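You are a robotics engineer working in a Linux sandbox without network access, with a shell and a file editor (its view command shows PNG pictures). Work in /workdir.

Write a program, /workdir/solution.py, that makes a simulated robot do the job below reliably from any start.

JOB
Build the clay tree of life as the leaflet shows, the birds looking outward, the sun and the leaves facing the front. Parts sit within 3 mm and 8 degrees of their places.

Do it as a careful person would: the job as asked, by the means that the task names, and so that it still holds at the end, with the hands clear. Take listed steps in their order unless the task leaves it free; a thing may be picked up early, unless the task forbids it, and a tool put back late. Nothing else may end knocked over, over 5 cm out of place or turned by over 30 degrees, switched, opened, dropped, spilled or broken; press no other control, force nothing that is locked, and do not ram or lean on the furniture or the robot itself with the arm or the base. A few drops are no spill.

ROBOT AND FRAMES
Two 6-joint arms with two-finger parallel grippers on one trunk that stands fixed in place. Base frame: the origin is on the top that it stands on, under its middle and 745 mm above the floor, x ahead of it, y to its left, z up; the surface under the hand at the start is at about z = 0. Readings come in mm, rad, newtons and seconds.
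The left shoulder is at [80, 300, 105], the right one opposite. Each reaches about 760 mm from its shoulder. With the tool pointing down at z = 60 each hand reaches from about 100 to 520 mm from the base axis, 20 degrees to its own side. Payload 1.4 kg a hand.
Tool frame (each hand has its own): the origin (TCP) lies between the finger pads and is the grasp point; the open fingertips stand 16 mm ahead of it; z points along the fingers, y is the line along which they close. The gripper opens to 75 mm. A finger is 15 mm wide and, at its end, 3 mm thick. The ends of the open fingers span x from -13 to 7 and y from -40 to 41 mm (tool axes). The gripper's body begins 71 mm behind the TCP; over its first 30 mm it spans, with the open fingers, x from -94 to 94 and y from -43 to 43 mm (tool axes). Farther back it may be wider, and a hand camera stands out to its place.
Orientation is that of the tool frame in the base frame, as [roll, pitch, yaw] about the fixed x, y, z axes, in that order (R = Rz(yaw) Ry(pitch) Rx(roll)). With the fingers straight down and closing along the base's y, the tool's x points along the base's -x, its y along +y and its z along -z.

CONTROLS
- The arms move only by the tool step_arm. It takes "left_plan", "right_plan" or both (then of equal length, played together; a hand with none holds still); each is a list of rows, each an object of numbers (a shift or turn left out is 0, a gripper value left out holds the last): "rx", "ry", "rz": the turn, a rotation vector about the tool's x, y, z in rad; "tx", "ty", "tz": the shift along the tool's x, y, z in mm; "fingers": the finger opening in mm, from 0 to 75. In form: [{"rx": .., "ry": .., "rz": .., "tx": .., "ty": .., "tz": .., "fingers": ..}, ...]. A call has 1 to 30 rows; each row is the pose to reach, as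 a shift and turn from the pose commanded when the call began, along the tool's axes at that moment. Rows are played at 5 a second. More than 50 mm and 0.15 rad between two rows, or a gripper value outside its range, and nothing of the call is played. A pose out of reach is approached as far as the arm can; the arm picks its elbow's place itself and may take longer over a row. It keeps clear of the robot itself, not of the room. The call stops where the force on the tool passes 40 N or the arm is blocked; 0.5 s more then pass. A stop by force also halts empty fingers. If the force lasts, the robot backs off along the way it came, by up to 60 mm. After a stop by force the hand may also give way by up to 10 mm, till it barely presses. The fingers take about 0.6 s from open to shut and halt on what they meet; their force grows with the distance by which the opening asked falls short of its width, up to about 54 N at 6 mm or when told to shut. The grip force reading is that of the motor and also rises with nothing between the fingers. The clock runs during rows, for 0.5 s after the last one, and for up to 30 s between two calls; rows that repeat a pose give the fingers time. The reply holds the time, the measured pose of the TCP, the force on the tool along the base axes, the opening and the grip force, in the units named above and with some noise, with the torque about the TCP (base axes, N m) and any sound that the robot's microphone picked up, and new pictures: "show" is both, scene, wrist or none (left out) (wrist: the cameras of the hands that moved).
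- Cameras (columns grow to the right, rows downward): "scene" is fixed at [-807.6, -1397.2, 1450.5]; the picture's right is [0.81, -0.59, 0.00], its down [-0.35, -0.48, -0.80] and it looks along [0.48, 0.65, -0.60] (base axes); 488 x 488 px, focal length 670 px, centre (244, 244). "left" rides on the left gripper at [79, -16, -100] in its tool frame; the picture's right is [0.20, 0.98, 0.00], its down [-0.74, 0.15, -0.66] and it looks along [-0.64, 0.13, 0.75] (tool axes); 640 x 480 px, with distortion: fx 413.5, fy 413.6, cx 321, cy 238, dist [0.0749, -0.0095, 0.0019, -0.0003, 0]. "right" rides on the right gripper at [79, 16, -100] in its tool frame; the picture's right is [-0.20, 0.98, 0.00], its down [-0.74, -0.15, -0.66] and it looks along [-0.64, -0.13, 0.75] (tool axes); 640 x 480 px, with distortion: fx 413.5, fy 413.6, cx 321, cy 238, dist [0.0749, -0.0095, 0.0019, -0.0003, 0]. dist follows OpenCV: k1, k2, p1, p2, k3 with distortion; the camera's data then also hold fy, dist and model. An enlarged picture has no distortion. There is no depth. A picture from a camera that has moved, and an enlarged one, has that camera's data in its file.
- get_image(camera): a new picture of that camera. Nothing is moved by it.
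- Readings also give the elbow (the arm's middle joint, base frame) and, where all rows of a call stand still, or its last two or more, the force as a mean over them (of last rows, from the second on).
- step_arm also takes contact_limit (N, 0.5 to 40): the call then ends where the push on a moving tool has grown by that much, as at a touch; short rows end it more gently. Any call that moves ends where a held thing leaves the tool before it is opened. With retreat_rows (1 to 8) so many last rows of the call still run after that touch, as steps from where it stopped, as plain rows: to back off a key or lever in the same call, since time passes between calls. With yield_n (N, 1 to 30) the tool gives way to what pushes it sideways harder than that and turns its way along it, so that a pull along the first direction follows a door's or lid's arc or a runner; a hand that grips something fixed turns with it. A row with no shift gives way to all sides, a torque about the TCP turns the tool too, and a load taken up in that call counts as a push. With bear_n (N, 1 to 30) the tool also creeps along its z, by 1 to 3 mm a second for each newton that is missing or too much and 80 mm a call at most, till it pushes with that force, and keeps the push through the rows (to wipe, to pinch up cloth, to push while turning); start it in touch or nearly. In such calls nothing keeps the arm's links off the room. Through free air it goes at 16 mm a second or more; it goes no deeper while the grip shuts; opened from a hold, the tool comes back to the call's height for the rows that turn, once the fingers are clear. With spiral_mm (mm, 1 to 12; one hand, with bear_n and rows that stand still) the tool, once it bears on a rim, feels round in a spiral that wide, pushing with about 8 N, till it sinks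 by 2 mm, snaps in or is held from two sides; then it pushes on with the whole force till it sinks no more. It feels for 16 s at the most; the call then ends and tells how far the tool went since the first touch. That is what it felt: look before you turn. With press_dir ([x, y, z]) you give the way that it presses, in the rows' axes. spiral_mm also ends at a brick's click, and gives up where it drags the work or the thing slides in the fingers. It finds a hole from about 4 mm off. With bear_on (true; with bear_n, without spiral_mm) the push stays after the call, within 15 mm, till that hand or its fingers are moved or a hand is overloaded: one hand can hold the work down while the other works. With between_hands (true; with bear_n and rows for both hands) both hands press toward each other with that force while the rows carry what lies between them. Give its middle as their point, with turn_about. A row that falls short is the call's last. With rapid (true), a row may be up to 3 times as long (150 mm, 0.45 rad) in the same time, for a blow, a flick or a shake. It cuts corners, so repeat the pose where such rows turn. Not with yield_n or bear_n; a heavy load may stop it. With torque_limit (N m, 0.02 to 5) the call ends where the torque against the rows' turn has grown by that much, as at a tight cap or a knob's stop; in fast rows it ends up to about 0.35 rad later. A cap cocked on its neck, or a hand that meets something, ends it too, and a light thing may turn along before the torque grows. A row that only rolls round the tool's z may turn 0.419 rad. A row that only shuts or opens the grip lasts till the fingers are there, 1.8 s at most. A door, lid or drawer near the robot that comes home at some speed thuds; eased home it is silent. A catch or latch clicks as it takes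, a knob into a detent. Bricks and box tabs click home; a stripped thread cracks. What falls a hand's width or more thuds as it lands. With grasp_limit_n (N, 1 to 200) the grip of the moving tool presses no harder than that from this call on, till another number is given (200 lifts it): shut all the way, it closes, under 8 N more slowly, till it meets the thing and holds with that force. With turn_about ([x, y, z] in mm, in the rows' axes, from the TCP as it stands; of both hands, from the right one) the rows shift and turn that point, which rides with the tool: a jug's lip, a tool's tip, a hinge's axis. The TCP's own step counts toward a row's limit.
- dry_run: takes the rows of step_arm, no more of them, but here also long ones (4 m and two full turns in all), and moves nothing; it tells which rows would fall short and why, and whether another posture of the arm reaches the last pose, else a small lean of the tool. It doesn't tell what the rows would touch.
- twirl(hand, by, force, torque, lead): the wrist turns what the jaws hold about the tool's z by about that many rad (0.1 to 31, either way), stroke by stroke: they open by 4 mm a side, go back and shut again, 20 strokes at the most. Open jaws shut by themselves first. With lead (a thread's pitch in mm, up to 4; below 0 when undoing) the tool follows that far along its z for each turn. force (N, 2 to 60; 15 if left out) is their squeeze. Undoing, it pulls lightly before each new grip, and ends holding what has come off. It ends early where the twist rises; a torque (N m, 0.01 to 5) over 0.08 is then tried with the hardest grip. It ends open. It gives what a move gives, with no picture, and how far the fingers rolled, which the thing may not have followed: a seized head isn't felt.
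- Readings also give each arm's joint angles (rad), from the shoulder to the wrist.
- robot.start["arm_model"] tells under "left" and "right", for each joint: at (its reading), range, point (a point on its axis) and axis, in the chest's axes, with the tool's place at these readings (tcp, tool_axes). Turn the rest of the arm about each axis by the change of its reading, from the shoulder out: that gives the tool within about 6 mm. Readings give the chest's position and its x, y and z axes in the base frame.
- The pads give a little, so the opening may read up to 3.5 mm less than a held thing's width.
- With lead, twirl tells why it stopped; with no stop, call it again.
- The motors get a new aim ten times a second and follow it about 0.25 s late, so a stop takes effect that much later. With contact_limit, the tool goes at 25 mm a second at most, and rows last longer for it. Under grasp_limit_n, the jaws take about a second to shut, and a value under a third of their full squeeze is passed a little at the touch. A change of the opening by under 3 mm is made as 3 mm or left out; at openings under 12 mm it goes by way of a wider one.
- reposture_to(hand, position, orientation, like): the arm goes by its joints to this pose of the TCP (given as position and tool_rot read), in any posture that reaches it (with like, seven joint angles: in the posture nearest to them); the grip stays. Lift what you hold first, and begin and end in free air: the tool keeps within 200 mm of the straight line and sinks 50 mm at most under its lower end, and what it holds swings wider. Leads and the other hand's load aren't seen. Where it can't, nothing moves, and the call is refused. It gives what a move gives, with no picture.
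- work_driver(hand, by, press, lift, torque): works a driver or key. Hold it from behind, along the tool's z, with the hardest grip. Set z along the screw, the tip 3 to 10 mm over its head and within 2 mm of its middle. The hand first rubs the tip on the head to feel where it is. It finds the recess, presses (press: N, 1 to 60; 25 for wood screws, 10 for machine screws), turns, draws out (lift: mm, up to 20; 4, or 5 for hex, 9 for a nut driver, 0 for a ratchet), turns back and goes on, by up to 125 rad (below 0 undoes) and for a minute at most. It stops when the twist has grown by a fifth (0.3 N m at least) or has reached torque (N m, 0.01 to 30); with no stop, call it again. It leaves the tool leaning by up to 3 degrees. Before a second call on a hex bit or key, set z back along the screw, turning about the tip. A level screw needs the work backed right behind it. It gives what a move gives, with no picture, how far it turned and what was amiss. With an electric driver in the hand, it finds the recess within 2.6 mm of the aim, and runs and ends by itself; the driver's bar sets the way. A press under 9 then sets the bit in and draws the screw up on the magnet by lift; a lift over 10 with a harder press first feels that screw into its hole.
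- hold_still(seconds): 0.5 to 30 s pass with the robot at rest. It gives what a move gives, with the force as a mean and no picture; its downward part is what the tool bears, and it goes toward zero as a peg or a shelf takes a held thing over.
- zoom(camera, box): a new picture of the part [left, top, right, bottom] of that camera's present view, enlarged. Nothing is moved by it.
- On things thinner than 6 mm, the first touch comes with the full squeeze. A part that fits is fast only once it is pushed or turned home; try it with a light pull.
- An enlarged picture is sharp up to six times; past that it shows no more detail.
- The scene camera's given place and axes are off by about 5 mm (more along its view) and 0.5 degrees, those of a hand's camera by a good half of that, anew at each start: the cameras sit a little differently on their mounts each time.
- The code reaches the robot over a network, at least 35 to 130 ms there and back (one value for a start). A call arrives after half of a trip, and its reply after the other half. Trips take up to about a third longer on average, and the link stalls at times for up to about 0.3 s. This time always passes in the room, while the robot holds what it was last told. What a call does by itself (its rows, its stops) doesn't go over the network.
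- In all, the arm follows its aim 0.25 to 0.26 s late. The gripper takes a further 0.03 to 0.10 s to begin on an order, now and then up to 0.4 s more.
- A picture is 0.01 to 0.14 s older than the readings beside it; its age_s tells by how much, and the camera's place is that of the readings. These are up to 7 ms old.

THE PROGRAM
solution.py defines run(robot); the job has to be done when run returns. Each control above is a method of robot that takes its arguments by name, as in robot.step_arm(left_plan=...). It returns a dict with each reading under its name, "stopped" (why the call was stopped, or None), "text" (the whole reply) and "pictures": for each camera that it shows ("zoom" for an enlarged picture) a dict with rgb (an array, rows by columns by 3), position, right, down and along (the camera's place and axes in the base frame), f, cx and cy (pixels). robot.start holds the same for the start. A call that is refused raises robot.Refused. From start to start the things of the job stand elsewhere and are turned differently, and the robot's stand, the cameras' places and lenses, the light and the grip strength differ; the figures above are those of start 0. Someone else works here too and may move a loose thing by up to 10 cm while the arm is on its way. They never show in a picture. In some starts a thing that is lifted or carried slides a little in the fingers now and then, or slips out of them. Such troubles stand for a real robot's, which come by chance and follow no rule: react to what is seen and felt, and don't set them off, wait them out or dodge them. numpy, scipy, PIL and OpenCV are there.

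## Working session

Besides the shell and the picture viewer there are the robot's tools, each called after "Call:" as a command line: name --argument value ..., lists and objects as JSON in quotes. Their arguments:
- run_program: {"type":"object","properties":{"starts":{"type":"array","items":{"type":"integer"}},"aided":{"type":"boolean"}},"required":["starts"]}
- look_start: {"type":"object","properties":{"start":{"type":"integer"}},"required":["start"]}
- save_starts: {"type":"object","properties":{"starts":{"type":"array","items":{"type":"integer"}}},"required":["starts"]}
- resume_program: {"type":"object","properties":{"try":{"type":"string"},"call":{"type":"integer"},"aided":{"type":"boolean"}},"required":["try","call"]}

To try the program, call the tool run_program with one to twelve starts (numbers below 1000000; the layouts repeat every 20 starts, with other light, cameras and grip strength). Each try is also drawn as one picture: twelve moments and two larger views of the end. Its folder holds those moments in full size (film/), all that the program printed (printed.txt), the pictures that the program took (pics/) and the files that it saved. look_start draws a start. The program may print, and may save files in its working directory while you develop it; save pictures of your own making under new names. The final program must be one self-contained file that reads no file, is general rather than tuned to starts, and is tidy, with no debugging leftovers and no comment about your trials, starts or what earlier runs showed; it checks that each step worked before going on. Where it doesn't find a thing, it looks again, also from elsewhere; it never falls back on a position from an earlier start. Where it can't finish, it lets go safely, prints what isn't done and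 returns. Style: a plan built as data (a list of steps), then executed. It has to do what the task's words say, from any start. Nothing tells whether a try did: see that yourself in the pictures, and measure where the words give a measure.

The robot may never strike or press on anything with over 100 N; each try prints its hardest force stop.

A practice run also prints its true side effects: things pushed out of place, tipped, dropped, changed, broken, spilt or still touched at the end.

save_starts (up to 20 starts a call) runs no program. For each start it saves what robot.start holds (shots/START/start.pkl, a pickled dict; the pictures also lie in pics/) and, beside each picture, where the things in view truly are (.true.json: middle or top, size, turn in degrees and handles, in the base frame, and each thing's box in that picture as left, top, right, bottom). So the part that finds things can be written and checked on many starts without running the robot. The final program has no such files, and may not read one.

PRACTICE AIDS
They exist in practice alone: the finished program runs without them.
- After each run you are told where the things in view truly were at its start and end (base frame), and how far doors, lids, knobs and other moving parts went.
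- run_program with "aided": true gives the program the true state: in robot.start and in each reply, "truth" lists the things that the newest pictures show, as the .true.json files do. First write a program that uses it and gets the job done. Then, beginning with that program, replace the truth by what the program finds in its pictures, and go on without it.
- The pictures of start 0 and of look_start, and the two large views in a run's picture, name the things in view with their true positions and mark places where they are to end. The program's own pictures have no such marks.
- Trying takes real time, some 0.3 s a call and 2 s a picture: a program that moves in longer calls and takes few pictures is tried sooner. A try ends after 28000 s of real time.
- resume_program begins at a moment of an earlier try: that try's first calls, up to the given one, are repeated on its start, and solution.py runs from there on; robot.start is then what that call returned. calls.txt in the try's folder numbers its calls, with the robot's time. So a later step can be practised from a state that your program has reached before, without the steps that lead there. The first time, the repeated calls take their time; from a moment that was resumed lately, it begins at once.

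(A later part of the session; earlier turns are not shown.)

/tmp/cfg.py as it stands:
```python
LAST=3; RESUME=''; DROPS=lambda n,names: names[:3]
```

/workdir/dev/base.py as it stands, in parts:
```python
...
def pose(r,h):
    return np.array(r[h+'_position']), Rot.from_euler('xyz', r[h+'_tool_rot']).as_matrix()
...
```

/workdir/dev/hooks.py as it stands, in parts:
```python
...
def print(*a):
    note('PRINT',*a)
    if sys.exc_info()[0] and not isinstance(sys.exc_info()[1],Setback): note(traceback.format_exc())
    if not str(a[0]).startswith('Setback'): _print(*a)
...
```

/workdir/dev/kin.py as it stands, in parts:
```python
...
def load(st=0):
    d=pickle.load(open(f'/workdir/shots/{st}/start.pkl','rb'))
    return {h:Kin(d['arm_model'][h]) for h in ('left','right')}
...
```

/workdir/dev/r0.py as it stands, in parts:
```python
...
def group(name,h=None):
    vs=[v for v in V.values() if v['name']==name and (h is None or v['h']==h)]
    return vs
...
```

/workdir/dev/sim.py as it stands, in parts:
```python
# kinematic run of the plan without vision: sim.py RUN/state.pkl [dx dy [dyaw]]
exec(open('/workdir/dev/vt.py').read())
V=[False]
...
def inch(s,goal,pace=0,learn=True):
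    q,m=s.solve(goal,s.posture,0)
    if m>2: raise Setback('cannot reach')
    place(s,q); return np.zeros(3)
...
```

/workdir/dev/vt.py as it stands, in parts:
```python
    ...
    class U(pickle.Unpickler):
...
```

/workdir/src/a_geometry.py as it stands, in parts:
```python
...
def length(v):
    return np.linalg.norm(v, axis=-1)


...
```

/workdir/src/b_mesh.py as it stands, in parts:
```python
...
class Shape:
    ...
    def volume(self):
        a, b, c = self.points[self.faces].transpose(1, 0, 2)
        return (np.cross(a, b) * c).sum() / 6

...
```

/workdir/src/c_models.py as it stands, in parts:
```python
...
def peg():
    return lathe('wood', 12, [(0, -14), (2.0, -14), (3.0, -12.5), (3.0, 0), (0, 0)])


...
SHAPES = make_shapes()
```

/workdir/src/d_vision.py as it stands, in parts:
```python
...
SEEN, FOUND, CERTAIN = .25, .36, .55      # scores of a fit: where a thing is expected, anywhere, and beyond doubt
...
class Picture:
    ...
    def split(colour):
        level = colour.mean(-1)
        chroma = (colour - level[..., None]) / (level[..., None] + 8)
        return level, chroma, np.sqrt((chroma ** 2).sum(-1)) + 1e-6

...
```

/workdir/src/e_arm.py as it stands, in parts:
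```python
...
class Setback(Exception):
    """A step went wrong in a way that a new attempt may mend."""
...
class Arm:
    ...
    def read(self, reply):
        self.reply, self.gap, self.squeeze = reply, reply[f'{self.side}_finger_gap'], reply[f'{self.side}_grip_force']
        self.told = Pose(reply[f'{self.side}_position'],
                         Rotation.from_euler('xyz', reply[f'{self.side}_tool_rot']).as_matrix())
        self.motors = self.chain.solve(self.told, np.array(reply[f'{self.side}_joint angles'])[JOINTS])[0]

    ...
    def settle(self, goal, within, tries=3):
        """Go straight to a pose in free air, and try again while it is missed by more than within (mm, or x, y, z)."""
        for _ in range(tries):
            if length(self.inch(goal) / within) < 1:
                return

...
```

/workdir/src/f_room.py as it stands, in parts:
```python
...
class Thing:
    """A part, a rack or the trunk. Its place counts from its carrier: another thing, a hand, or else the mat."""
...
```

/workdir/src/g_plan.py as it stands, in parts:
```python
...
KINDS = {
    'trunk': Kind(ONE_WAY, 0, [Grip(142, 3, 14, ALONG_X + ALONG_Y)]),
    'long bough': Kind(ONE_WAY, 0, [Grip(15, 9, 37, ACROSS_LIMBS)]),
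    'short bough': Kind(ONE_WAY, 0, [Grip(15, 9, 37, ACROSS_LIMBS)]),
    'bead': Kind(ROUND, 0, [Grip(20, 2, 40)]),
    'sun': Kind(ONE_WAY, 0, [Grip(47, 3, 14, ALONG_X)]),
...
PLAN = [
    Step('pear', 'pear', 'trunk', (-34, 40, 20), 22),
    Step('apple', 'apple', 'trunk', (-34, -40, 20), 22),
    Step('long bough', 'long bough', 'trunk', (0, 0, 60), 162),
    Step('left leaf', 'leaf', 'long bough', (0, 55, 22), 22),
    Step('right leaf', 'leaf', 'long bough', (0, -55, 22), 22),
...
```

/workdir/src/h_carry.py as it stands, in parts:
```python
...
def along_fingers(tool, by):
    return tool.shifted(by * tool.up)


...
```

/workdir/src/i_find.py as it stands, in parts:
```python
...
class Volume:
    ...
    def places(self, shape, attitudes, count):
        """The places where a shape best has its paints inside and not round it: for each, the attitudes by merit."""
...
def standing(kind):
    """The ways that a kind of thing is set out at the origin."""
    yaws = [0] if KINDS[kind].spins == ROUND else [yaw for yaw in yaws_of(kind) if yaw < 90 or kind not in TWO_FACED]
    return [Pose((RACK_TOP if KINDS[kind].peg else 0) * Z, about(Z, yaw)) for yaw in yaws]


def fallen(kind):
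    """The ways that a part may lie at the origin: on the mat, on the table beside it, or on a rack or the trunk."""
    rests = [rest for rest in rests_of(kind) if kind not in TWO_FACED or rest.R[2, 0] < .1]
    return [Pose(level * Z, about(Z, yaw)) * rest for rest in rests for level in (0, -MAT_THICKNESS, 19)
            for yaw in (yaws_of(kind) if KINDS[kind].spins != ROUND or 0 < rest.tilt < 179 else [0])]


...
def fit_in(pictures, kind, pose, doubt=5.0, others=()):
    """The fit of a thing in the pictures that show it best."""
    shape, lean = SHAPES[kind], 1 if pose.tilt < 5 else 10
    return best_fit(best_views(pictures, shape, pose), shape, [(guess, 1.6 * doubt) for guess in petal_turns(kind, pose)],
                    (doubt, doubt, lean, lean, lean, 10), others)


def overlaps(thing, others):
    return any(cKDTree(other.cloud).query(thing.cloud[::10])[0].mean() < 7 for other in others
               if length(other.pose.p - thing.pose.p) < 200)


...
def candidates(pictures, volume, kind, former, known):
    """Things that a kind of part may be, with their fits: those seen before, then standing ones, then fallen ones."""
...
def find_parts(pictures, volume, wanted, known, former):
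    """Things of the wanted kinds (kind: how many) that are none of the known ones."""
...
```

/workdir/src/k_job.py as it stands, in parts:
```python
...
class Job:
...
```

```bash
cd /workdir; awk -F'[][]' '$2>=520' runs/022_start6/truth.txt | cut -c1-100 | head -120; cat dev/vt.py
```

```text
[520] long bough ((463.0, 315.0, 65.0), -90.0, 0)
[524] long bough ((449.0, 241.0, 146.0), -91.0, 6)
[525] long bough ((444.0, 244.0, 35.0), -50.0, 0)
[525] clay bird ((329.0, 346.0, 37.0), -89.0, 1)
[525] clay bird ((245.0, -225.0, 37.0), -18.0, 0)
[537] thin candle ((245.0, 462.0, 47.0), -90.0, 0)
[600] long bough ((445.0, 243.0, 35.0), -51.0, 0)
[600] clay bird ((330.0, 347.0, 37.0), -97.0, 0)
[601] long bough ((445.0, 243.0, 35.0), -52.0, 0)
[601] clay bird ((332.0, 345.0, 38.0), -95.0, 10)
[601] clay bird ((245.0, -225.0, 37.0), -18.0, 0)
[602] long bough ((445.0, 243.0, 35.0), -53.0, 0)
[602] clay bird ((333.0, 344.0, 38.0), -96.0, 12)
[603] short bough ((461.0, -261.0, 32.0), -96.0, 0)
[603] clay bird ((334.0, 344.0, 38.0), -96.0, 14)
[603] clay bird ((245.0, -225.0, 37.0), -18.0, 0)
[604] candle holder ((245.0, 289.0, 29.0), -102.0, 0)
[604] clay bird ((334.0, 344.0, 38.0), -97.0, 14)
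[605] clay sun ((329.0, -339.0, 22.0), -93.0, 106)
[606] candle holder ((245.0, 288.0, 29.0), -102.0, 0)
[606] clay bird ((245.0, -226.0, 37.0), -18.0, 0)
[607] long bough ((456.0, 239.0, 35.0), -54.0, 0)
[607] trunk bead ((331.0, 462.0, 29.0), -90.0, 0)
[607] clay leaf ((331.0, 288.0, 37.0), -90.0, 0)
[607] pink clay flower ((246.0, 346.0, 33.0), -90.0, 0)
[607] yellow clay flower ((246.0, 404.0, 33.0), -90.0, 0)
[607] clay bird ((335.0, 344.0, 38.0), -98.0, 16)
[607] thin candle ((246.0, 462.0, 47.0), -90.0, 0)
[607] clay leaf ((244.0, -285.0, 37.0), -65.0, 0)
[607] yellow clay flower ((246.0, -168.0, 33.0), -90.0, 0)
[607] thin candle ((245.0, -342.0, 47.0), -90.0, 0)
[608] thin candle ((246.0, -342.0, 47.0), -90.0, 0)
[609] thin candle ((246.0, 462.0, 47.0), -90.0, 0)
[610] clay bird ((334.0, 344.0, 38.0), -98.0, 16)
[610] clay bird ((245.0, -226.0, 37.0), -18.0, 0)
[611] clay bird ((332.0, 346.0, 37.0), -97.0, 0)
[612] clay bird ((332.0, 347.0, 37.0), -101.0, 4)
[612] clay bird ((245.0, -226.0, 37.0), -18.0, 0)
[613] clay bird ((332.0, 347.0, 37.0), -105.0, 0)
[614] clay bird ((332.0, 347.0, 37.0), -106.0, 0)
[614] clay bird ((245.0, -226.0, 37.0), -18.0, 0)
[620] clay leaf ((330.0, 290.0, 38.0), -91.0, 7)
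[621] clay leaf ((328.0, 291.0, 38.0), -91.0, 10)
[621] clay leaf ((244.0, -285.0, 37.0), -65.0, 0)
[622] clay leaf ((330.0, 289.0, 37.0), -93.0, 0)
[622] clay bird ((245.0, -225.0, 37.0), -18.0, 0)
[622] thin candle ((245.0, -342.0, 47.0), -90.0, 0)
[623] clay bird ((332.0, 347.0, 37.0), -106.0, 0)
[624] clay leaf ((329.0, 289.0, 37.0), -93.0, 0)
[624] clay leaf ((244.0, -285.0, 37.0), -65.0, 0)
[624] yellow clay flower ((245.0, -168.0, 33.0), -90.0, 0)
[625] yellow clay flower ((245.0, 404.0, 33.0), -90.0, 0)
[626] thin candle ((245.0, 462.0, 47.0), -90.0, 0)
[643] pink clay flower ((331.0, -169.0, 33.0), -84.0, 0)
[644] pink clay flower ((245.0, 346.0, 33.0), -90.0, 0)
[647] candle holder ((330.0, -226.0, 29.0), -90.0, 0)
[648] candle holder ((245.0, 289.0, 29.0), -102.0, 0)
[693] clay bird ((332.0, 347.0, 37.0), -130.0, 0)
[693] clay bird ((245.0, -225.0, 37.0), -18.0, 0)
[695] clay leaf ((330.0, 289.0, 37.0), -93.0, 0)
[695] pink clay flower ((246.0, 346.0, 33.0), -90.0, 0)
[695] candle holder ((245.0, 288.0, 29.0), -102.0, 0)
[695] yellow clay flower ((246.0, 404.0, 33.0), -90.0, 0)
[695] clay bird ((333.0, 345.0, 37.0), -135.0, 1)
[695] pink clay flower ((331.0, -169.0, 33.0), -84.0, 0)
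[695] candle holder ((331.0, -226.0, 29.0), -90.0, 0)
[695] yellow clay flower ((246.0, -168.0, 33.0), -90.0, 0)
[696] clay bird ((333.0, 345.0, 37.0), -135.0, 3)
[696] clay bird ((245.0, -226.0, 37.0), -18.0, 0)
[696] thin candle ((246.0, -342.0, 47.0), -90.0, 0)
[697] long bough ((456.0, 239.0, 35.0), -56.0, 0)
[697] clay bird ((336.0, 342.0, 38.0), -157.0, 19)
[698] long bough ((456.0, 239.0, 35.0), -57.0, 0)
[698] clay bird ((336.0, 342.0, 38.0), -165.0, 20)
[698] clay bird ((245.0, -226.0, 37.0), -18.0, 0)
[699] tree trunk ((330.0, 94.0, 90.0), -90.0, 0)
[699] long bough ((456.0, 238.0, 35.0), -57.0, 0)
[699] clay bird ((336.0, 342.0, 38.0), -166.0, 20)
[700] trunk bead ((331.0, 461.0, 29.0), -90.0, 0)
[700] candle holder ((331.0, -227.0, 29.0), -90.0, 0)
[701] pink clay flower ((246.0, 345.0, 33.0), -90.0, 0)
[701] candle holder ((245.0, 288.0, 29.0), -102.0, 0)
[701] yellow clay flower ((246.0, 403.0, 33.0), -90.0, 0)
[701] yellow clay flower ((246.0, -169.0, 33.0), -90.0, 0)
[701] thin candle ((246.0, -343.0, 47.0), -90.0, 0)
[702] clay bird ((336.0, 342.0, 38.0), -167.0, 20)
[702] clay bird ((245.0, -226.0, 37.0), -18.0, 0)
[703] tree trunk ((331.0, 94.0, 90.0), -90.0, 0)
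[703] pink clay flower ((331.0, -170.0, 33.0), -84.0, 0)
[704] long bough ((465.0, 233.0, 35.0), -57.0, 0)
[704] clay bird ((336.0, 342.0, 38.0), -169.0, 18)
[705] clay bird ((335.0, 342.0, 38.0), -177.0, 15)
[705] clay bird ((245.0, -226.0, 37.0), -18.0, 0)
[706] clay bird ((334.0, 343.0, 38.0), 180.0, 13)
[708] clay bird ((335.0, 342.0, 38.0), 179.0, 16)
[708] clay bird ((245.0, -226.0, 37.0), -18.0, 0)
[709] long bough ((465.0, 231.0, 35.0), -57.0, 0)
[709] clay bird ((334.0, 342.0, 38.0), 177.0, 14)
[710] long bough ((462.0, 226.0, 35.0), -56.0, 0)
[710] clay bird ((333.0, 342.0, 38.0), 176.0, 13)
[710] clay bird ((245.0, -226.0, 37.0), -18.0, 0)
[711] long bough ((460.0, 224.0, 35.0), -55.0, 0)
[711] clay bird ((333.0, 342.0, 38.0), 173.0, 9)
[712] long bough ((457.0, 222.0, 35.0), -54.0, 0)
[712] clay bird ((333.0, 344.0, 37.0), 159.0, 0)
[712] clay bird ((245.0, -226.0, 37.0), -18.0, 0)
[713] clay bird ((332.0, 344.0, 37.0), 158.0, 1)
[714] clay bird ((331.0, 344.0, 37.0), 156.0, 2)
[714] clay bird ((245.0, -226.0, 37.0), -18.0, 0)
[715] clay bird ((329.0, 344.0, 37.0), 155.0, 6)
[716] clay bird ((329.0, 344.0, 38.0), 153.0, 7)
[716] clay bird ((245.0, -226.0, 37.0), -18.0, 0)
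[718] clay bird ((331.0, 345.0, 37.0), 162.0, 0)
[721] thin candle ((246.0, 461.0, 47.0), -90.0, 0)
[721] clay pear ((299.0, 134.0, 37.0), 135.0, 0)
[721] clay apple ((299.0, 54.0, 35.0), 142.0, 0)
[735] grey board ((361.0, 59.0, 14.0), -90.0, 0)
[787] long bough ((453.0, 223.0, 35.0), -54.0, 0)
[787] clay leaf ((330.0, 288.0, 37.0), -93.0, 0)
[787] clay bird ((330.0, 343.0, 38.0), 162.0, 10)
# dev helpers: load src, draw fits
import glob,pickle,sys,time
from PIL import Image
for _f in sorted(glob.glob('/workdir/src/[a-y]_*.py')): exec(compile(open(_f).read(),_f,'exec'))
np.set_printoptions(precision=2,suppress=True,linewidth=190)
def views(run): return {v['i']:v for v in pickle.load(open(f'/tmp/views_{run}.pkl','rb'))}
def pic(v): return Picture(v['rgb'],(v['f'],v['fy']),(v['cx'],v['cy']),Pose(v['p'],v['R']))
def draw(p,things,others=(),label='',crop=True,size=370,flip=True,focus=None):
    im=np.ascontiguousarray(np.clip(p.rgb,0,255).astype(np.uint8)); os_=[Outline(p,s,T,others,focus or WHOLE,250) for s,T in things]
    uv=np.concatenate([o.uv for o in os_]) if os_ else np.zeros((0,2))
    lo,hi=np.zeros(2),p.size*1.
    if crop and len(uv): lo=np.maximum(uv.min(0)-20,0); hi=np.minimum(uv.max(0)+20,p.size)
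    lo=lo.astype(int); hi=hi.astype(int); k=size/max(hi-lo) if crop else size/p.size[0]
    im=cv2.resize(im[lo[1]:hi[1],lo[0]:hi[0]],None,fx=k,fy=k,interpolation=cv2.INTER_CUBIC if k>1 else cv2.INTER_AREA)
    for o in os_:
        if not len(o.uv): continue
        off,sure=find_edges(p,o,2)
        for u,e,s in zip((o.uv-lo)*k,off,sure):
            cv2.circle(im,(int(u[0]*16-8),int(u[1]*16-8)),12,(0,255,0) if abs(e)<1.2 and s>.1 else (255,255,0) if s>.1 else (255,0,255),-1,cv2.LINE_AA,4)
    if flip: im=np.ascontiguousarray(im[::-1,::-1])
    cv2.putText(im,label,(3,12),0,.42,(255,255,255),1); return im
def mont(ims,W=1500,out='/tmp/m.png'):
    x=y=h=0; M=np.zeros((8000,W,3),np.uint8)
    for i in ims:
        if x+i.shape[1]>W: x=0;y+=h;h=0
        M[y:y+i.shape[0],x:x+i.shape[1]]=i; x+=i.shape[1]+2; h=max(h,i.shape[0]+2)
    Image.fromarray(M[:y+h]).save(out)
TRUE=dict(left={'holder':(245,288,25),'pink flower':(245,346,25),'yellow flower':(245,404,25),'candle':(245,462,9),'leaf':(330,289,25),'bird':(330,347,25),'pear':(330,404,25),'bead':(330,462,9),'long bough':(460,315,9),'trunk':(330,95,9)},
 right={'holder':(330,-226,25),'pink flower':(330,-168,25),'yellow flower':(245,-168,25),'candle':(245,-342,9),'leaf':(245,-283,25),'bird':(245,-225,25),'apple':(330,-284,25),'sun':(330,-342,9),'short bough':(460,-260,9),'trunk':(330,95,9)})
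import os,json
def runlog(run):
    L=pickle.load(open(f'/workdir/runs/{run}/log.pkl','rb')); P=[e for e in L if e['t']=='pic']
    F=sorted(glob.glob(f'/workdir/runs/{run}/pics/*.png'),key=lambda f:int(os.path.basename(f).split('_')[0]))
    for e,f in zip(P[::-1],F[::-1]): e['file']=f
    return L
def rgb_of(run,e):
    return np.array(Image.open(e['file']).convert('RGB'))
def picture(run,e): 
    p=Picture.of(dict(e['data'],rgb=rgb_of(run,e)),Pose(e['p'],e['R'])); p.call=e['call']; return p
def load_job(path,robot=None):
    class U(pickle.Unpickler):
        def persistent_load(s,k): return robot if k=='robot' else np.zeros((480,640,3),np.uint8) if k=='rgb' else globals()[k]
    return U(open('/workdir/runs/'+path,'rb')).load()[1]
class Refused(Exception): pass
```

```bash
cd /workdir; cat dev/x_go.py; cat > /tmp/st.py <<'E'
import re,glob,numpy as np
np.set_printoptions(precision=1,suppress=True,linewidth=200)
rows=[]
for f in sorted(glob.glob('/workdir/runs/02[0-2]_*/log.txt')):
    if '022_start6' in f: continue
    L=open(f).read().split('\n'); step=''; prev=None
    for l in L:
        m=re.match(r'\[(\d+)\] (STEP|TAKE) (.*)',l)
        if m: step=m.group(3)[:22]
        m=re.match(r'\[(\d+)\]   inch (\w+) off \[(.*?)\] deg (\S+) F \[(.*?)\]',l)
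        if m:
            off=np.array(m.group(3).split(),float); F=np.array(m.group(5).split(),float)
            rows.append((np.linalg.norm(off),f.split('/')[3],m.group(1),step,off,F,prev)); prev=round(np.linalg.norm(off),1)
        elif 'fit#' not in l: prev=None
a=np.array([r[0] for r in rows]); print(len(a),np.percentile(a,[50,90,99,99.9]))
for r in sorted(rows,key=lambda r:-r[0])[:40]: print(round(r[0],1),*r[1:])
E
python3 /tmp/st.py
```

```text
def run(robot):
    robot=Counting(robot)
    try:
        job=load_state('/workdir/runs/'+RESUME,robot) if RESUME else Job(robot)
        if LAST<18: del PLAN[LAST:]; Job.inspect=lambda s:0
        if 'tamper' in globals(): tamper(job,robot)
        job.troubles=Setback,robot.Refused,ValueError,LookupError
        ok=job.run()
        print('ok' if ok else 'GAVE UP','left to do:',[s.name for s in job.remaining()])
    except Exception: note(traceback.format_exc()); _print(traceback.format_exc()[-400:])
    flush()
3186 [ 1.6  3.3  7.4 10.6]
14.3 022_start5 430 long bough [495. 226.3 [ -7.4   3.3 -11.8] [-2.2 -0.8 -3.6] None
11.2 020_start41 129 apple [330.6 -283.6  1 [ -1.5   2.8 -10.7] [ 0.7 -0.8 -2.5] 5.0
10.9 022_start4 352 long bough [460.7 295. [  1.8  -3.  -10.3] [ 0.1  0.7 -0.5] None
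10.7 022_start4 289 apple [310.9 169.9 23. [ -1.4  -2.9 -10.2] [ 2.6  0.3 -0.5] None
10.3 022_start5 448 long bough [251.7 -15. [ -0.1   2.  -10.1] [ 0.9 -1.8 -0.2] None
10.3 022_start4 353 long bough [460.7 295. [-2.6 -4.2 -9. ] [-0.8 -0.8 -1.2] 10.9
10.3 021_start0 247 trunk [329.5 -23.2 -0. [ 2.2 -0.5 10. ] [ 2.8 -2.6 -5.1] None
9.8 021_start52 523 short bough [460.6 -25 [-1.9 -2.4  9.3] [-2.7 -5.  -4.6] 8.8
9.3 021_start1 503 short bough [480.5 -25 [1.2 2.2 9. ] [ 0.3 -1.3 -2.1] 4.0
9.2 022_start4 325 apple [3.6 4.3 7.3] [0.  3.2 2.6] None
9.2 021_start0 281 trunk [329.1 -22.9 -0. [1.  0.7 9.1] [ 0.3  0.1 -6.1] None
9.1 021_start1 522 short bough [480.5 -25 [-0.6 -1.4 -9. ] [-1.2 -1.4 -2.4] 1.4
9.0 021_start59 621 yellow flower [245.6 - [-1.   5.1 -7.4] [-0.8  2.1 -1.8] 3.3
9.0 021_start0 141 trunk [331.8 -23.1  0. [1.1 0.2 8.9] [ 1.5 -1.1 -6.4] None
8.9 021_start58 573 short bough [460.6 -23 [ 0.9  2.7 -8.4] [-1.7 -3.  -5. ] 1.0
8.9 021_start0 282 trunk [329.1 -22.9 -0. [0.8 0.7 8.8] [ 4.3 -5.2 -2.5] 9.2
8.8 021_start52 522 short bough [460.6 -25 [0.6 0.4 8.8] [1.7 3.2 0.8] None
8.8 021_start58 779 bird [331. 367.1 16.5] [ 8.3 -2.7  1.1] [-0.9  0.7 -1.5] None
8.7 021_start54 205 trunk [363.7  7.2 -0.  [ 0.3 -0.2  8.7] [ 2.1  1.5 -6.3] None
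8.5 021_start0 385 trunk [326.8 -23.9 -0. [0.9 0.2 8.5] [ 0.2  0.  -7.5] None
8.4 022_start5 223 apple [330.5 -283.3  1 [-0.5  1.5 -8.2] [ 0.3 -0.8 -0.3] None
8.3 021_start0 104 trunk [332.1 -23.5  0. [0.4 0.9 8.2] [-0.4  0.6 -7.9] None
8.2 021_start0 105 trunk [332.1 -23.5  0. [-0.4 -0.   8.2] [ 0.7 -0.7 -5.7] 8.3
8.2 021_start52 528 short bough [460.6 -25 [ 0.1 -0.2  8.2] [2.3 2.3 1. ] 1.9
8.1 021_start0 524 trunk [325.1 -23.7 -0. [ 1.2 -0.4  8. ] [ 1.8 -1.1 -6.7] None
8.0 021_start0 211 trunk [330.6 -21.7  0. [ 1.5 -0.1  7.9] [ 1.3 -1.7 -6.4] None
7.9 022_start4 165 pear [234.7 189.  7.2] [ 0.8 -3.1  7.2] [0.3 0.2 2.4] None
7.9 021_start0 592 trunk [323.6 -23.2 -0. [1.1 0.  7.8] [-0.1  0.2 -8. ] None
7.5 021_start52 513 short bough [460.6 -25 [0.9 2.8 6.9] [1.5 2.3 0.7] 4.7
7.5 021_start0 351 trunk [327.1 -22.9  0. [ 1.1 -0.2  7.4] [ 1.   0.3 -7.3] None
7.5 021_start55 553 short bough [460.4 -25 [ 2.  -0.1  7.2] [-2.6 -1.7 -3.3] None
7.5 021_start0 176 trunk [331. -22. -0.]  [ 1.5 -0.3  7.3] [ 0.3 -0.4 -7.1] None
7.4 021_start0 559 trunk [323.9 -23.  -0. [0.7 0.3 7.4] [ 1.5 -1.5 -6.4] 7.4
7.4 021_start0 558 trunk [323.9 -23.  -0. [1.  0.5 7.3] [-2.   2.1 -8.4] None
7.3 021_start55 563 short bough [460.4 -25 [ 0.8  1.1 -7.2] [-1.1 -2.5 -3.4] 2.4
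7.1 021_start54 714 yellow flower [265.4 4 [ 6.3 -3.3  0.3] [ 3.1 -1.4  2.5] 1.0
7.0 021_start2 504 short bough [460. -258 [ 2.6 -0.3 -6.5] [ 0.1 -1.  -0.2] 1.6
7.0 021_start0 177 trunk [331. -22. -0.]  [0.2 0.2 7. ] [ 2.3 -3.3 -5.5] 7.5
7.0 021_start52 529 short bough [460.6 -25 [ 2.4  1.5 -6.4] [ 2.2  3.3 -0.3] 8.2
7.0 021_start58 382 pink flower [330.7 -14 [ 2.  -4.3 -5.1] [2.7 0.9 0.4] 2.8
```

```bash
cd /workdir; cat src/i_find.py src/i_sight.py
```

```text
# --------------------------------------------------------------------------- finding the things

CELL = np.array([4.0, 4.0, 6.0])
CORNER, CELLS = np.array([100.0, -540.0, -4.0]), (108, 282, 14)
BARE = len(COLOURS)
MAT_SPOTS = combinations(range(205, 500, 30), range(-500, 520, 40), (0, 60)).T
WIDE_SPOTS = combinations(range(115, 540, 35), range(-520, 580, 40), (0, 30)).T
TREE_SPOTS = combinations((-50, 0, 40), range(-160, 161, 40), (0, 70, 140, 200)).T


def paint_maps(picture):
    """For every second pixel: its likeness to each paint, and last to the bare mat or table."""
    rgb = cv2.resize(picture.rgb, None, fx=.5, fy=.5, interpolation=cv2.INTER_AREA)
    maps = likeness(rgb[:, :, None], np.arange(len(COLOURS)))
    bare = np.maximum(maps[..., WHITE], maps[..., WOOD] * (np.ptp(rgb, axis=2) < .62 * rgb.max(2)))
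    narrow = cv2.morphologyEx(rgb[..., 2], cv2.MORPH_TOPHAT, cv2.getStructuringElement(cv2.MORPH_ELLIPSE, (17, 17)))
    maps[..., WHITE] *= np.clip(narrow / (rgb[..., 2] + 1) * 8 - .4, 0, 1)     # the mat is white too, but wide
    return np.dstack([maps, bare]).astype(np.float32)


class Volume:
    """For each cell of the space over the mat: how well all pictures agree that it has each paint."""

    def __init__(self, pictures):
        cells = (CORNER + np.moveaxis(np.indices(CELLS), 0, -1) * CELL).reshape(-1, 3)
        total, weight = np.zeros((len(cells), BARE + 1), np.float32), np.zeros(len(cells), np.float32)
        for picture in pictures:
            k = np.flatnonzero(picture.shows(cells))
            u, v = (picture.project(cells[k]) / 2).astype(int).T
            near = np.minimum((350 / length(cells[k] - picture.camera.p)) ** 2, 1).astype(np.float32)
            total[k] += paint_maps(picture)[v, u] * near[:, None]
            weight[k] += near
        self.paints = (total / (weight[:, None] + .6)).reshape(*CELLS, -1).transpose(3, 2, 0, 1).copy()

    def places(self, shape, attitudes, count):
        """The places where a shape best has its paints inside and not round it: for each, the attitudes by merit."""
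        points, faces = shape.scatter(150)
        paints, normals = shape.paint[faces], shape.normals[faces]
        probes = np.stack([points - 2 * normals, points + 9 * normals])
        useful = (cKDTree(shape.cloud).query(probes[1])[0] > 6) & ~np.isin(paints, (WOOD, DARK))
        padded = {paint: np.pad(self.paints[paint], ((0, 0), (50, 50), (50, 50))) for paint in set(paints)}
        scores = np.zeros((len(attitudes), *CELLS[:2]), np.float16)
        for score, attitude in zip(scores, attitudes):
            cells = np.round((attitude(probes[:, useful]) - CORNER * Z) / CELL).astype(int) + [50, 50, 0]
            held = ((cells[..., 2] >= 0) & (cells[..., 2] < CELLS[2])).all(0)
            inside, outside = (np.mean([padded[paint][z, x:x + CELLS[0], y:y + CELLS[1]] for paint, (x, y, z)
                                        in zip(paints[useful][held], side[held])], 0) for side in cells)
            score[:] = inside - outside
        best = scores.max(0)
        for _ in range(count):
            x, y = np.unravel_index(best.argmax(), best.shape)
            yield [attitudes[k].shifted((CORNER + CELL * [x, y, 0]) * [1, 1, 0]) for k in np.argsort(-scores[:, x, y])]
            best[max(x - 5, 0):x + 6, max(y - 5, 0):y + 6] = -1

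    def bare_until(self, area, side):
        """How far the table beside an area is bare, to the right (0) or to the left (1)."""
        (near, right), (far, left) = np.clip((area - CORNER[:2]) // CELL[:2], 0, CELLS[:2]).astype(int)
        strips = (self.paints[BARE, 1, near:far] > .3).mean(0) > .6
        outward = strips[left:] if side else strips[:right][::-1]
        return area[side, 1] + (2 * side - 1) * CELL[1] * np.argmin(np.r_[outward, False])


def yaws_of(kind):
    return np.arange(-90, 270, np.clip(200 / length(SHAPES[kind].points[:, :2]).max(), 2, 15))


def standing(kind):
    """The ways that a kind of thing is set out at the origin."""
    yaws = [0] if KINDS[kind].spins == ROUND else [yaw for yaw in yaws_of(kind) if yaw < 90 or kind not in TWO_FACED]
    return [Pose((RACK_TOP if KINDS[kind].peg else 0) * Z, about(Z, yaw)) for yaw in yaws]


def fallen(kind):
    """The ways that a part may lie at the origin: on the mat, on the table beside it, or on a rack or the trunk."""
    rests = [rest for rest in rests_of(kind) if kind not in TWO_FACED or rest.R[2, 0] < .1]
    return [Pose(level * Z, about(Z, yaw)) * rest for rest in rests for level in (0, -MAT_THICKNESS, 19)
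            for yaw in (yaws_of(kind) if KINDS[kind].spins != ROUND or 0 < rest.tilt < 179 else [0])]


def best_views(pictures, shape, pose, count=5):
    """The pictures that show a thing whole and from nearest."""
    points = pose(shape.cloud[::40])
    worth = [picture.shows(points).mean() ** 2 / length(points.mean(0) - picture.camera.p) for picture in pictures]
    return [pictures[k] for k in np.argsort(worth)[::-1][:count] if worth[k] > .3 * max(worth)]


def petal_turns(kind, pose):
    """Poses to begin fitting from: a flower is round enough to build with, but its petals show."""
    return [pose * Pose(R=about(Z, spin)) for spin in ((0, 15, -15) if 'flower' in kind else (0,))]


def fit_in(pictures, kind, pose, doubt=5.0, others=()):
    """The fit of a thing in the pictures that show it best."""
    shape, lean = SHAPES[kind], 1 if pose.tilt < 5 else 10
    return best_fit(best_views(pictures, shape, pose), shape, [(guess, 1.6 * doubt) for guess in petal_turns(kind, pose)],
                    (doubt, doubt, lean, lean, lean, 10), others)


def overlaps(thing, others):
    return any(cKDTree(other.cloud).query(thing.cloud[::10])[0].mean() < 7 for other in others
               if length(other.pose.p - thing.pose.p) < 200)


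def find_trunk(pictures, volume, known=None, others=()):
    """The trunk's pose, turned so that its two holes are in front; None if it doesn't show."""
    shape = SHAPES['trunk']
    if known:
        best = fit_in(pictures, 'trunk', known.pose, others=others)
        if best.score > FOUND:
            return best.pose
    best = max((fit_in(pictures, 'trunk', poses[0]) for poses in volume.places(shape, standing('trunk'), 3)),
               key=SCORE)
    if best.score < FOUND:
        return None

    def holes(pose):
        if known:
            return -pose.angle_to(known.pose)
        views = best_views(pictures, shape, pose, 6)
        return sum(Fit(views, shape, pose, (1, 1, .3, .1, .1, .1), search=0, focus=(np.array(step.at), 7)).score
                   for step in PLAN[:2])

    return max((best.pose * Pose(R=about(Z, yaw)) for yaw in (0, 180)), key=holes)


def fit_fallen(pictures, kind, poses, others):
    """The fit of a part that lies in one of some poses, or leans a little from it."""
    shape = SHAPES[kind]
    views = best_views(pictures, shape, poses[0], 4)
    fits = [hunt(views, shape, pose, others, 1) for pose in poses[:16]]
    if max(map(SCORE, fits)) > .12:
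        fits += [hunt(views, shape, pose, others, 1) for pose in poses[16:30 if kind in BOUGHS else 100]]
        fits = [hunt(views, shape, fit.pose, others, 8) for fit in sorted(fits, key=SCORE)[-4:]]
    best = max(fits, key=SCORE)
    if kind == 'candle':      # a strip of the white mat looks like one, but has no ends
        best.score = min(Fit(views, shape, best.pose, [.5] * 6, others, 0, (height * Z, 7.2)).score for height in (0, 76))
    return best


def candidates(pictures, volume, kind, former, known):
    """Things that a kind of part may be, with their fits: those seen before, then standing ones, then fallen ones."""
    shape, count = SHAPES[kind], 30 if kind == 'candle' else 7
    standing_ones = (Thing(kind, poses[0]) for poses in volume.places(shape, standing(kind), count))
    for thing in chain((thing for thing in former if thing.kind == kind), standing_ones):
        if not overlaps(thing, [t for t in known if t is not thing.carrier]):
            yield thing, fit_in(pictures, kind, thing.pose)
    for poses in volume.places(shape, fallen(kind), count) if former else ():
        if not overlaps(Thing(kind, poses[0]), known):
            yield Thing(kind, poses[0]), fit_fallen(pictures, kind, poses, [(t.shape, t.pose) for t in known])


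def find_parts(pictures, volume, wanted, known, former):
    """Things of the wanted kinds (kind: how many) that are none of the known ones."""
    things = list(known)
    for kind, count in wanted.items():
        scores, enough = {}, len(things) + count
        for thing, fit in candidates(pictures, volume, kind, former, things):
            thing.put(fit.pose, thing.carrier)
            scores[thing] = fit.score
            if fit.score > (FOUND if thing in former else CERTAIN):
                things.append(thing)
            if len(things) == enough:
                break
        for thing in sorted(scores, key=scores.get, reverse=True):
            if scores[thing] > FOUND and len(things) < enough and not overlaps(thing, things):
                things.append(thing)
    return things[len(known):]


def racks_under(things):
    """The stubs and the racks' pieces under the parts that stand on them, each piece in line with the next."""
    racked = [t for t in things if t.pose.tilt < 20 and (KINDS[t.kind].peg or t.kind == 'candle')]
    racks = [Thing('stub', t.pose) for t in things if t.pose.tilt < 20 and t not in racked]
    for thing in racked:
        line = min((t.pose.p - thing.pose.p for t in racked if t is not thing), key=length, default=Y)
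        racks.append(Thing('peg rack' if KINDS[thing.kind].peg else 'candle rack',
                           Pose(thing.pose.p * [1, 1, 0], about(Z, np.degrees(np.arctan2(-line[0], line[1]))))))
    return racks


class Survey:
    """Pictures of some spots from both hands, which also serve to calibrate the arms."""

    def __init__(self, room, spots):
        self.room, self.spots, self.shots = room, spots, {arm: [] for arm in room.arms}
        self.need = {arm: np.where(spots[:, 1] * arm.sign > -110, 1, .2) for arm in room.arms}

    def take(self, count):
        room, low = self.room, self.room.floor
        for arm in room.arms:
            room.park(arm)
        room.floor = max([175] + [t.cloud[:, 2].max() for t in room.things if t.carrier not in room.arms])
        try:
            for arm in [arm for arm in room.arms if not arm.held]:
                self.tour(arm, count)
                room.park(arm)
        finally:
            room.floor = low

    def tour(self, arm, count):
        calibration, new = arm.calibration, not arm.calibration.samples
        for picture in self.room.tour(arm, self.spots, self.need[arm], count):
            shot = arm.motors, arm.play, camera_over_grid(picture, .1 if new else .03)
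            self.shots[arm].append((picture, shot))
            if shot[2]:
                calibration.samples.append(shot)
        if new and len(calibration.samples) >= 5:
            calibration.find_mount([picture for picture, _ in self.shots[arm][:5]], arm.sign)
            calibration.first_fit()
        if new and (len(calibration.samples) < 5 or np.quantile(length(calibration.errors()[1]), .8) > 3):
            calibration.samples.clear()
            calibration.use(0 * calibration.values)
            raise Setback(f"the {arm.side} camera did not make out the mat's grid")
        calibration.fit()

    def pictures(self, *arms):
        """The pictures, each at its camera's true place."""
        placed = []
        for arm in arms or self.room.arms:
            for picture, shot in self.shots[arm]:
                picture.camera = arm.calibration.camera_by_grid(*shot)
                picture.hands = [(hand_shape(OPEN, arm.sign), arm.calibration.mount.inverse())]
                placed.append(picture)
        return placed

    def covers(self, thing):
        """Whether some pictures show a thing's place from near enough."""
        points = thing.cloud[::40]
        return sum(picture.shows(points).mean() > .8 and length(points.mean(0) - picture.camera.p) < 480
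                   for arm in self.room.arms for picture, _ in self.shots[arm]) >= 2

    def match_frames(self):
        """Each arm knows the grid only to within whole squares: make both see the trunk in one place."""
        left, right = (find_trunk(views, Volume(views)) for views in map(self.pictures, self.room.arms))
        if not (left and right):
            return False
        spots = left(TREE_SPOTS[np.abs(TREE_SPOTS).max(1) < 75])
        again = list(self.room.tour(self.room.arms[0], spots, np.ones(len(spots)), 2))
        seen = again and fit_in(again, 'trunk', left)
        if not seen or seen.score < FOUND or length(seen.pose.p - left.p) > 5:
            raise Lost('the trunk has been moved')
        self.room.arms[1].calibration.slide(np.round((left.p - right.p)[:2] / GRID) * GRID)
        return True


# --------------------------------------------------------------------------- measuring at close range

FAR, NEAR = 2.5, .6      # mm by which a hand may be off after a long move, and after a short one


class Lost(Setback):
    """A thing is not where it was thought to be."""


def is_loose(thing):
    """Whether a thing is a part that no hole or post is known to hold."""
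    return thing.kind in KINDS and thing.kind != 'trunk' and not (thing.seat and thing.seat.rise)


def freedom_of(thing):
    """How far a thing may be from its known place on its carrier: mm along, then degrees about, the world's axes."""
    if isinstance(thing.carrier, Arm):
        return 1, 1, 1, 1.5, 1.5, 1.5
    if is_loose(thing):
        return (3, 3, 1.5, 4, 4, 8) if lies(thing.pose) else (2, 2, .8, 1.5, 1.5, 4)
    if not thing.seat:
        return .7, .7, .05, .05, .05, .3
    return (.15, .15, .15, .6, .3, 1.2) if thing.kind in BOUGHS else (.5, .5, .7, 1.5, 1.5, 3)


def lever(reach):
    """What a nudge about one point amounts to at another, so far from it."""
    return np.block([[np.eye(3), -np.cross(np.eye(3), reach)], [np.zeros((3, 3)), np.eye(3)]])


class Sightings:
    """Finds things in pictures from hands that stand still, and corrects the poses of both things and hands by them."""

    def __init__(self, room, pictures, doubt):
        self.room, self.pictures, self.found = room, pictures, []
        self.doubts = {arm: in_radians(doubt * np.array([1, 1, .8, .12, .12, .12])) for arm in room.arms}
        self.moved = {arm: np.zeros(6) for arm in room.arms}

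    def find(self, arm, thing, searches, focus=WHOLE, other_guesses=()):
        """Look for a thing in one hand's picture, ever farther (mm) from where it should be.

        False if it isn't there, None if its place is out of sight.
        """
        picture, screens = self.pictures[arm].taken_from(arm.camera), self.room.screens(thing, arm)
        tries = [(thing.pose, search) for search in searches] + [(guess, searches[-1]) for guess in other_guesses]
        fit = best_fit([picture], thing.shape, tries, (3, 3, 2, *np.maximum(freedom_of(thing)[3:], .4) * 1.5),
                       screens, focus)
        if fit.score < .45 and fit.count >= GLIMPSE and is_loose(thing):
            turned = hunt([picture], thing.shape, thing.pose, screens)
            fit = turned if turned.score > max(fit.score + .1, FOUND) and turned.count >= GLIMPSE else fit
        if fit.score < SEEN:
            return None if fit.count < GLIMPSE else False
        ray = fit.middle - picture.camera.p
        firm = fit.sharpness * .1 / (.25 + (.2 * picture.focal[0] / length(ray)) ** 2)
        # No shape is known to a hair, and that blurs the distance to it most.
        blur = np.diag(in_radians([.1] * 3 + [.1] * 3) ** 2) + np.outer(*[np.r_[.015 * ray, 0, 0, 0]] * 2)
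        self.found.append((arm, thing, arm.pose.inverse() * fit.pose, fit.pivot,
                           np.linalg.solve(np.eye(6) + firm @ blur, firm)))
        for body in with_carriers(thing):
            if body not in self.moved and body is not self.room.mat:
                self.doubts[body], self.moved[body] = in_radians(freedom_of(body)), np.zeros(6)
        for _ in range(4):
            self.reconcile()
        return True

    def reconcile(self):
        """One round of least squares, in which a thing that has clearly moved is let move farther."""
        bodies = list(self.moved)
        stiffness = 1 / np.concatenate([self.doubts[body] ** 2 + .5 * isinstance(body, Thing) * self.moved[body] ** 2
                                        for body in bodies])
        normal, pull = np.diag(stiffness), -stiffness * np.concatenate(list(self.moved.values()))
        for arm, thing, seen, pivot, weight in self.found:
            slopes = np.hstack([((body in with_carriers(thing)) - (body is arm)) * lever(thing.pose(pivot) - body.pose.p)
                                for body in bodies])
            normal += slopes.T @ weight @ slopes
            pull += slopes.T @ weight @ (arm.pose * seen).step_from(thing.pose, pivot)
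        for body, step in zip(bodies, np.linalg.solve(normal, pull).reshape(-1, 6)):
            body.nudge(step)
            self.moved[body] += step


def slips_of(arm):
    """Poses into which the part in a hand may have swung between the fingers."""
    return [arm.pose * Pose(R=about(Y, angle)) * arm.held.place for angle in (10, -10, 22, -22, 36, -36)]
```

```bash
cd /workdir; cp -r src /tmp/src_v6; grep -n "FOUND\b.*=\|CERTAIN.*=" src/*.py | head; grep -n "settle(" src/*.py; cat > /tmp/e1.py <<'E'
import sys; sys.path.insert(0,'/workdir/dev'); from ed import rep
rep('e_arm','''        """Go straight to a pose in free air, and try again while it is missed by more than within (mm, or x, y, z)."""
        for _ in range(tries):
            if length(self.inch(goal) / within) < 1:
                return
''','''        """Go straight to a pose, and try again while it is missed by more than within (mm, or x, y, z).

        False if something is in the way; what was learnt against that is forgotten.
        """
        bias, before = self.bias, np.inf
        for _ in range(tries):
            off = self.inch(goal)
            if length(off / within) < 1:
                break
            if length(off) > max(5, 4 * length(off - before)):
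                self.bias = bias
                return False
            before = off
        return True
''')
rep('j_work','''    arm.settle(along_fingers(tool, -22), 3)
    arm.settle(tool, 1.7, tries=6)
''','''    if not (arm.settle(along_fingers(tool, -22), 3) and arm.settle(tool, 1.7, tries=6)):
        raise Setback(f'something keeps the hand from the {thing.kind}')
''')
rep('f_room','''        self.chance = np.random.default_rng(0)
''','''        self.unrest = 0                               # grows with setbacks, so that the same way isn't tried again
        self.chance = np.random.default_rng(0)
''')
rep('h_carry','''        return cost, back, lifted
''','''        return cost + self.room.chance.uniform(0, self.room.unrest, len(cost)), back, lifted
''')
rep('k_job','''            attempts[stage] += 1
''','''            attempts[stage], self.room.unrest = attempts[stage] + 1, np.clip(setbacks[stage] - 1, 0, 3)
''',
'''find_parts(pictures, volume, wanted, known, room.things)''','''find_parts(room, pictures, volume, wanted, known)''')
rep('i_find','''def candidates(pictures, volume, kind, former, known):
    """Things that a kind of part may be, with their fits: those seen before, then standing ones, then fallen ones."""
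    shape, count = SHAPES[kind], 30 if kind == 'candle' else 7
    standing_ones = (Thing(kind, poses[0]) for poses in volume.places(shape, standing(kind), count))
    for thing in chain((thing for thing in former if thing.kind == kind), standing_ones):
        if not overlaps(thing, [t for t in known if t is not thing.carrier]):
            yield thing, fit_in(pictures, kind, thing.pose)
    for poses in volume.places(shape, fallen(kind), count) if former else ():
''','''def candidates(room, pictures, volume, kind, known):
    """Things that a kind of part may be, with their fits: those seen before, then standing ones, then fallen ones.

    Many a white edge looks like a candle, but a candle stands in a rack, beside a part with a peg.
    """
    shape, count = SHAPES[kind], 30 if kind == 'candle' else 7
    racked = [t.pose.p for t in known + room.racks if t.kind == 'candle rack' or t in known and KINDS[t.kind].peg]
    standing_ones = (Thing(kind, poses[0]) for poses in volume.places(shape, standing(kind), count)
                     if kind != 'candle' or any(length(poses[0].p - place) < 75 for place in racked))
    for thing in chain((thing for thing in room.things if thing.kind == kind), standing_ones):
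        if not overlaps(thing, [t for t in known if t is not thing.carrier]):
            yield thing, fit_in(pictures, kind, thing.pose)
    for poses in volume.places(shape, fallen(kind), count) if room.things else ():
''','def find_parts(pictures, volume, wanted, known, former):','def find_parts(room, pictures, volume, wanted, known):',
'candidates(pictures, volume, kind, former, things)','candidates(room, pictures, volume, kind, things)',
'if thing in former else CERTAIN','if thing in room.things else CERTAIN')
E
python3 /tmp/e1.py
python3 - <<'E'
s=open('/workdir/dev/x_go.py').read()
s=s.replace("if LAST<18: del PLAN[LAST:]; Job.inspect=lambda s:0","if LAST<18: Job.remaining=lambda s:[t for t in PLAN[:LAST] if t.name not in s.built]; Job.inspect=lambda s:0\n        job.room.__dict__.setdefault('unrest',0)")
open('/workdir/dev/x_go.py','w').write(s)
s=open('/workdir/dev/vt.py').read()
s=s.replace("    return U(open('/workdir/runs/'+path,'rb')).load()[1]","    j=U(open('/workdir/runs/'+path,'rb')).load()[1]; j.room.__dict__.setdefault('unrest',0); return j")
open('/workdir/dev/vt.py','w').write(s)
E
cat dev/t_pick.py; ls /tmp/found_* /tmp/src_v5 2>&1 | head -20; cat dev/sim.py
```

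```text
src/d_vision.py:8:SEEN, FOUND, CERTAIN = .25, .36, .55      # scores of a fit: where a thing is expected, anywhere, and beyond doubt
src/i_sight.py:50:            fit = turned if turned.score > max(fit.score + .1, FOUND) and turned.count >= GLIMPSE else fit
src/e_arm.py:316:    def settle(self, goal, within, tries=3):
src/j_work.py:37:    arm.settle(along_fingers(tool, -22), 3)
src/j_work.py:38:    arm.settle(tool, 1.7, tries=6)
src/j_work.py:83:            arm.settle(start.shifted(way), 3)
src/j_work.py:159:            self.arm.settle(self.aim(self.seat.rise + 3), (.9, .9, 2))
src/j_work.py:203:            arm.settle(self.aim(6), 2)
# offline: can the fallen parts of the drop runs be brought to their seats?  t_pick.py START... [kind=..]
import sys
src=open('/workdir/dev/sim.py').read(); exec(src[:src.index("if __name__")])
def virtual(job,upto):
    for st in PLAN:
        if st is upto: return
        seat=job.seat_of(st); t=sorted(job.loose(st.kind),key=lambda t:-t.pose.p[1]*(1 if 'right' not in st.name else -1))[0]
        t.seat=seat; t.put(seat.pose(),seat.support); job.built[st.name]=t
only=[a[5:] for a in sys.argv[1:] if a.startswith('kind=')]
for s in [a for a in sys.argv[1:] if a.isdigit()]:
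    there=load_job(f'018_start{s}/state_end.pkl').built['trunk'].pose.p
    for kind,p,R in pickle.load(open(f'/tmp/found_{s}.pkl','rb')):
        if only and kind not in only or Pose(p,R).tilt<20: continue
        job=prepare('019_start44/state_0.pkl'); pose=Pose(p-there+job.built['trunk'].pose.p,R); OUT.clear(); t0=time.time()
        steps=[st for st in PLAN if st.kind==kind]; st=steps[-1] if pose.p[1]<115 else steps[0]; virtual(job,st)
        t=sorted(job.loose(kind),key=lambda t:-t.pose.p[1]*(1 if 'right' not in st.name else -1))[0]; t.put(pose)
        for o in job.loose(kind):
            if o is not t: job.room.things.remove(o)
        res='LOOP'
        try:
            for _ in range(8):
                job.work_on(st)
                if st.name in job.built: res='ok'; break
        except Setback as e: res=f'FAIL {e}'
        print(s,f'{st.name:20}',(p-there+[332.5,95,0]).round(),f'tilt {pose.tilt:.0f}',res,' | '.join(l.split('] ')[1][0]+' p'+l.split('pitch ')[1].split(' tilt')[0].replace(', ',',').replace('cost ','c')+(' >'+l.split('STOP ')[1][:3]+l.split('STOP ')[1].split('tilt')[1][:4] if 'STOP' in l else '') for l in OUT),f'{time.time()-t0:.0f}s',flush=True)
/tmp/found_11.pkl
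/tmp/found_12.pkl
/tmp/found_13.pkl
/tmp/found_14.pkl
/tmp/found_15.pkl
/tmp/found_7.pkl
/tmp/found_8.pkl
/tmp/found_9.pkl

/tmp/src_v5:
a_geometry.py
b_mesh.py
c_models.py
d_vision.py
d_zgrid.py
e_arm.py
f_room.py
g_plan.py
h_carry.py
i_find.py
# kinematic run of the plan without vision: sim.py RUN/state.pkl [dx dy [dyaw]]
exec(open('/workdir/dev/vt.py').read())
V=[False]
def place(arm,q): arm.motors=arm.calibration.motors(q,arm.play)
ROWS=[0]
def sweep(s,P,fingers=None):
    place(s,P[-1]); ROWS[0]+=len(P)
    if fingers is not None: s.gap=fingers
def inch(s,goal,pace=0,learn=True):
    q,m=s.solve(goal,s.posture,0)
    if m>2: raise Setback('cannot reach')
    place(s,q); return np.zeros(3)
def set_fingers(s,o,**k):
    if o is not None: s.gap=o or WIDTH[0]
def release(s,o): s.held=None; s.gap=o
Arm.sweep,Arm.inch,Arm.set_fingers,Arm.release,Arm.anchor=sweep,inch,set_fingers,release,lambda s:0
def close_look(*a): return True
Placing.sight=Placing.view_tree=lambda *a:0
WIDTH=[0]; JOB=[None]; OUT=[]; WAYS=[]
_c=Room.connect
def connect(s,arm,ends,free,tries):
    t=time.time(); r=_c(s,arm,ends,free,tries); WAYS.append((tries,len(r) if r else 0,round(time.time()-t,1))); return r
Room.connect=connect
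_grip=grip
def grip(room,c):
    yw=lambda g:round(np.degrees(np.arctan2(-g.R[0,1],g.R[1,1]))); g=c.thing.pose*c.grasp; WIDTH[0]=c.width
    OUT.append(f"{c.thing.kind:14}{c.thing.pose.p.round()} {c.arm.side:5} yaw {yw(g)} pitch {np.degrees(np.arccos(-c.grasp.up[2])):.0f} w{c.width:.0f} at{c.grasp(8*Z).round().astype(int).tolist()} cost {c.cost:.1f}{' HAND' if c.thing.carrier in room.arms else ''} tilt {c.thing.pose.tilt:.0f}"); return _grip(room,c)
_prun=Placing.run
def prun(s):
    if s.seat.support in s.room.racks or s.seat.support is s.room.mat: OUT[-1]+=f" STOP {s.seat.support.kind} {s.seat.pose().p[:2].round()} tilt {s.seat.pose().tilt:.0f}"
    _prun(s)
Placing.run=prun
_arr=Placing.arrive
def arrive(s):
    _arr(s); w=s.watcher.camera.p-s.mouth; o=s.arm.camera.p-s.mouth; OUT[-1]+=f" watcher {w.round()} angle {angle_between(w,o):.0f}"
Placing.arrive=arrive
def prepare(path,shift=(0,0,0),front=True):
    job=load_job(path); JOB[0]=job; job.carry=job.carry or NO_CARRY; job.room.area[1,0]=max(job.room.area[1,0],job.room.obstacles().data[:-1,0].max()+40)
    for a in job.room.arms: a.forget_nudges(); a.carrier=None; a.squeeze=0
    if not getattr(job.room,'spots',None) is not None:
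        r=job.room; places=np.array([t.pose.p for t in r.things]); r.racks=racks_under(job.loose())
        r.spots=combinations(*map(np.arange,places.min(0)[:2],places.max(0)[:2]+1,(30,30)),[0]).T
    for t in job.room.things:
        if front and t.kind in TWO_FACED and not t.carrier and abs(t.pose.yaw)>90: t.put(t.pose*Pose(R=about(Z,180)))
    t=job.built['trunk']; t.put(t.pose.turned(about(Z,shift[2]),t.pose.p).shifted([shift[0],shift[1],0]))
    return job
def play(job,verbose=True):
    fails=0
    while job.remaining() and fails<1:
        st=job.remaining()[0]; t=time.time(); n=len(OUT)
        try: job.work_on(st)
        except Setback as e: fails+=1; OUT.append(f'!! {st.name}: {e}'); job.get_clear()
        if len(OUT)>n: OUT[-1]+=f' ({time.time()-t:.0f}s)'
        if verbose:
            for l in OUT[n:]: print(l,flush=True)
    return not job.remaining()
if __name__=='__main__':
    a=sys.argv; play(prepare(a[1],[float(x) for x in (a[2:]+['0']*3)[:3]])); print(sorted(Counter(w[:2] for w in WAYS).items()),sum(w[2] for w in WAYS),ROWS)
```

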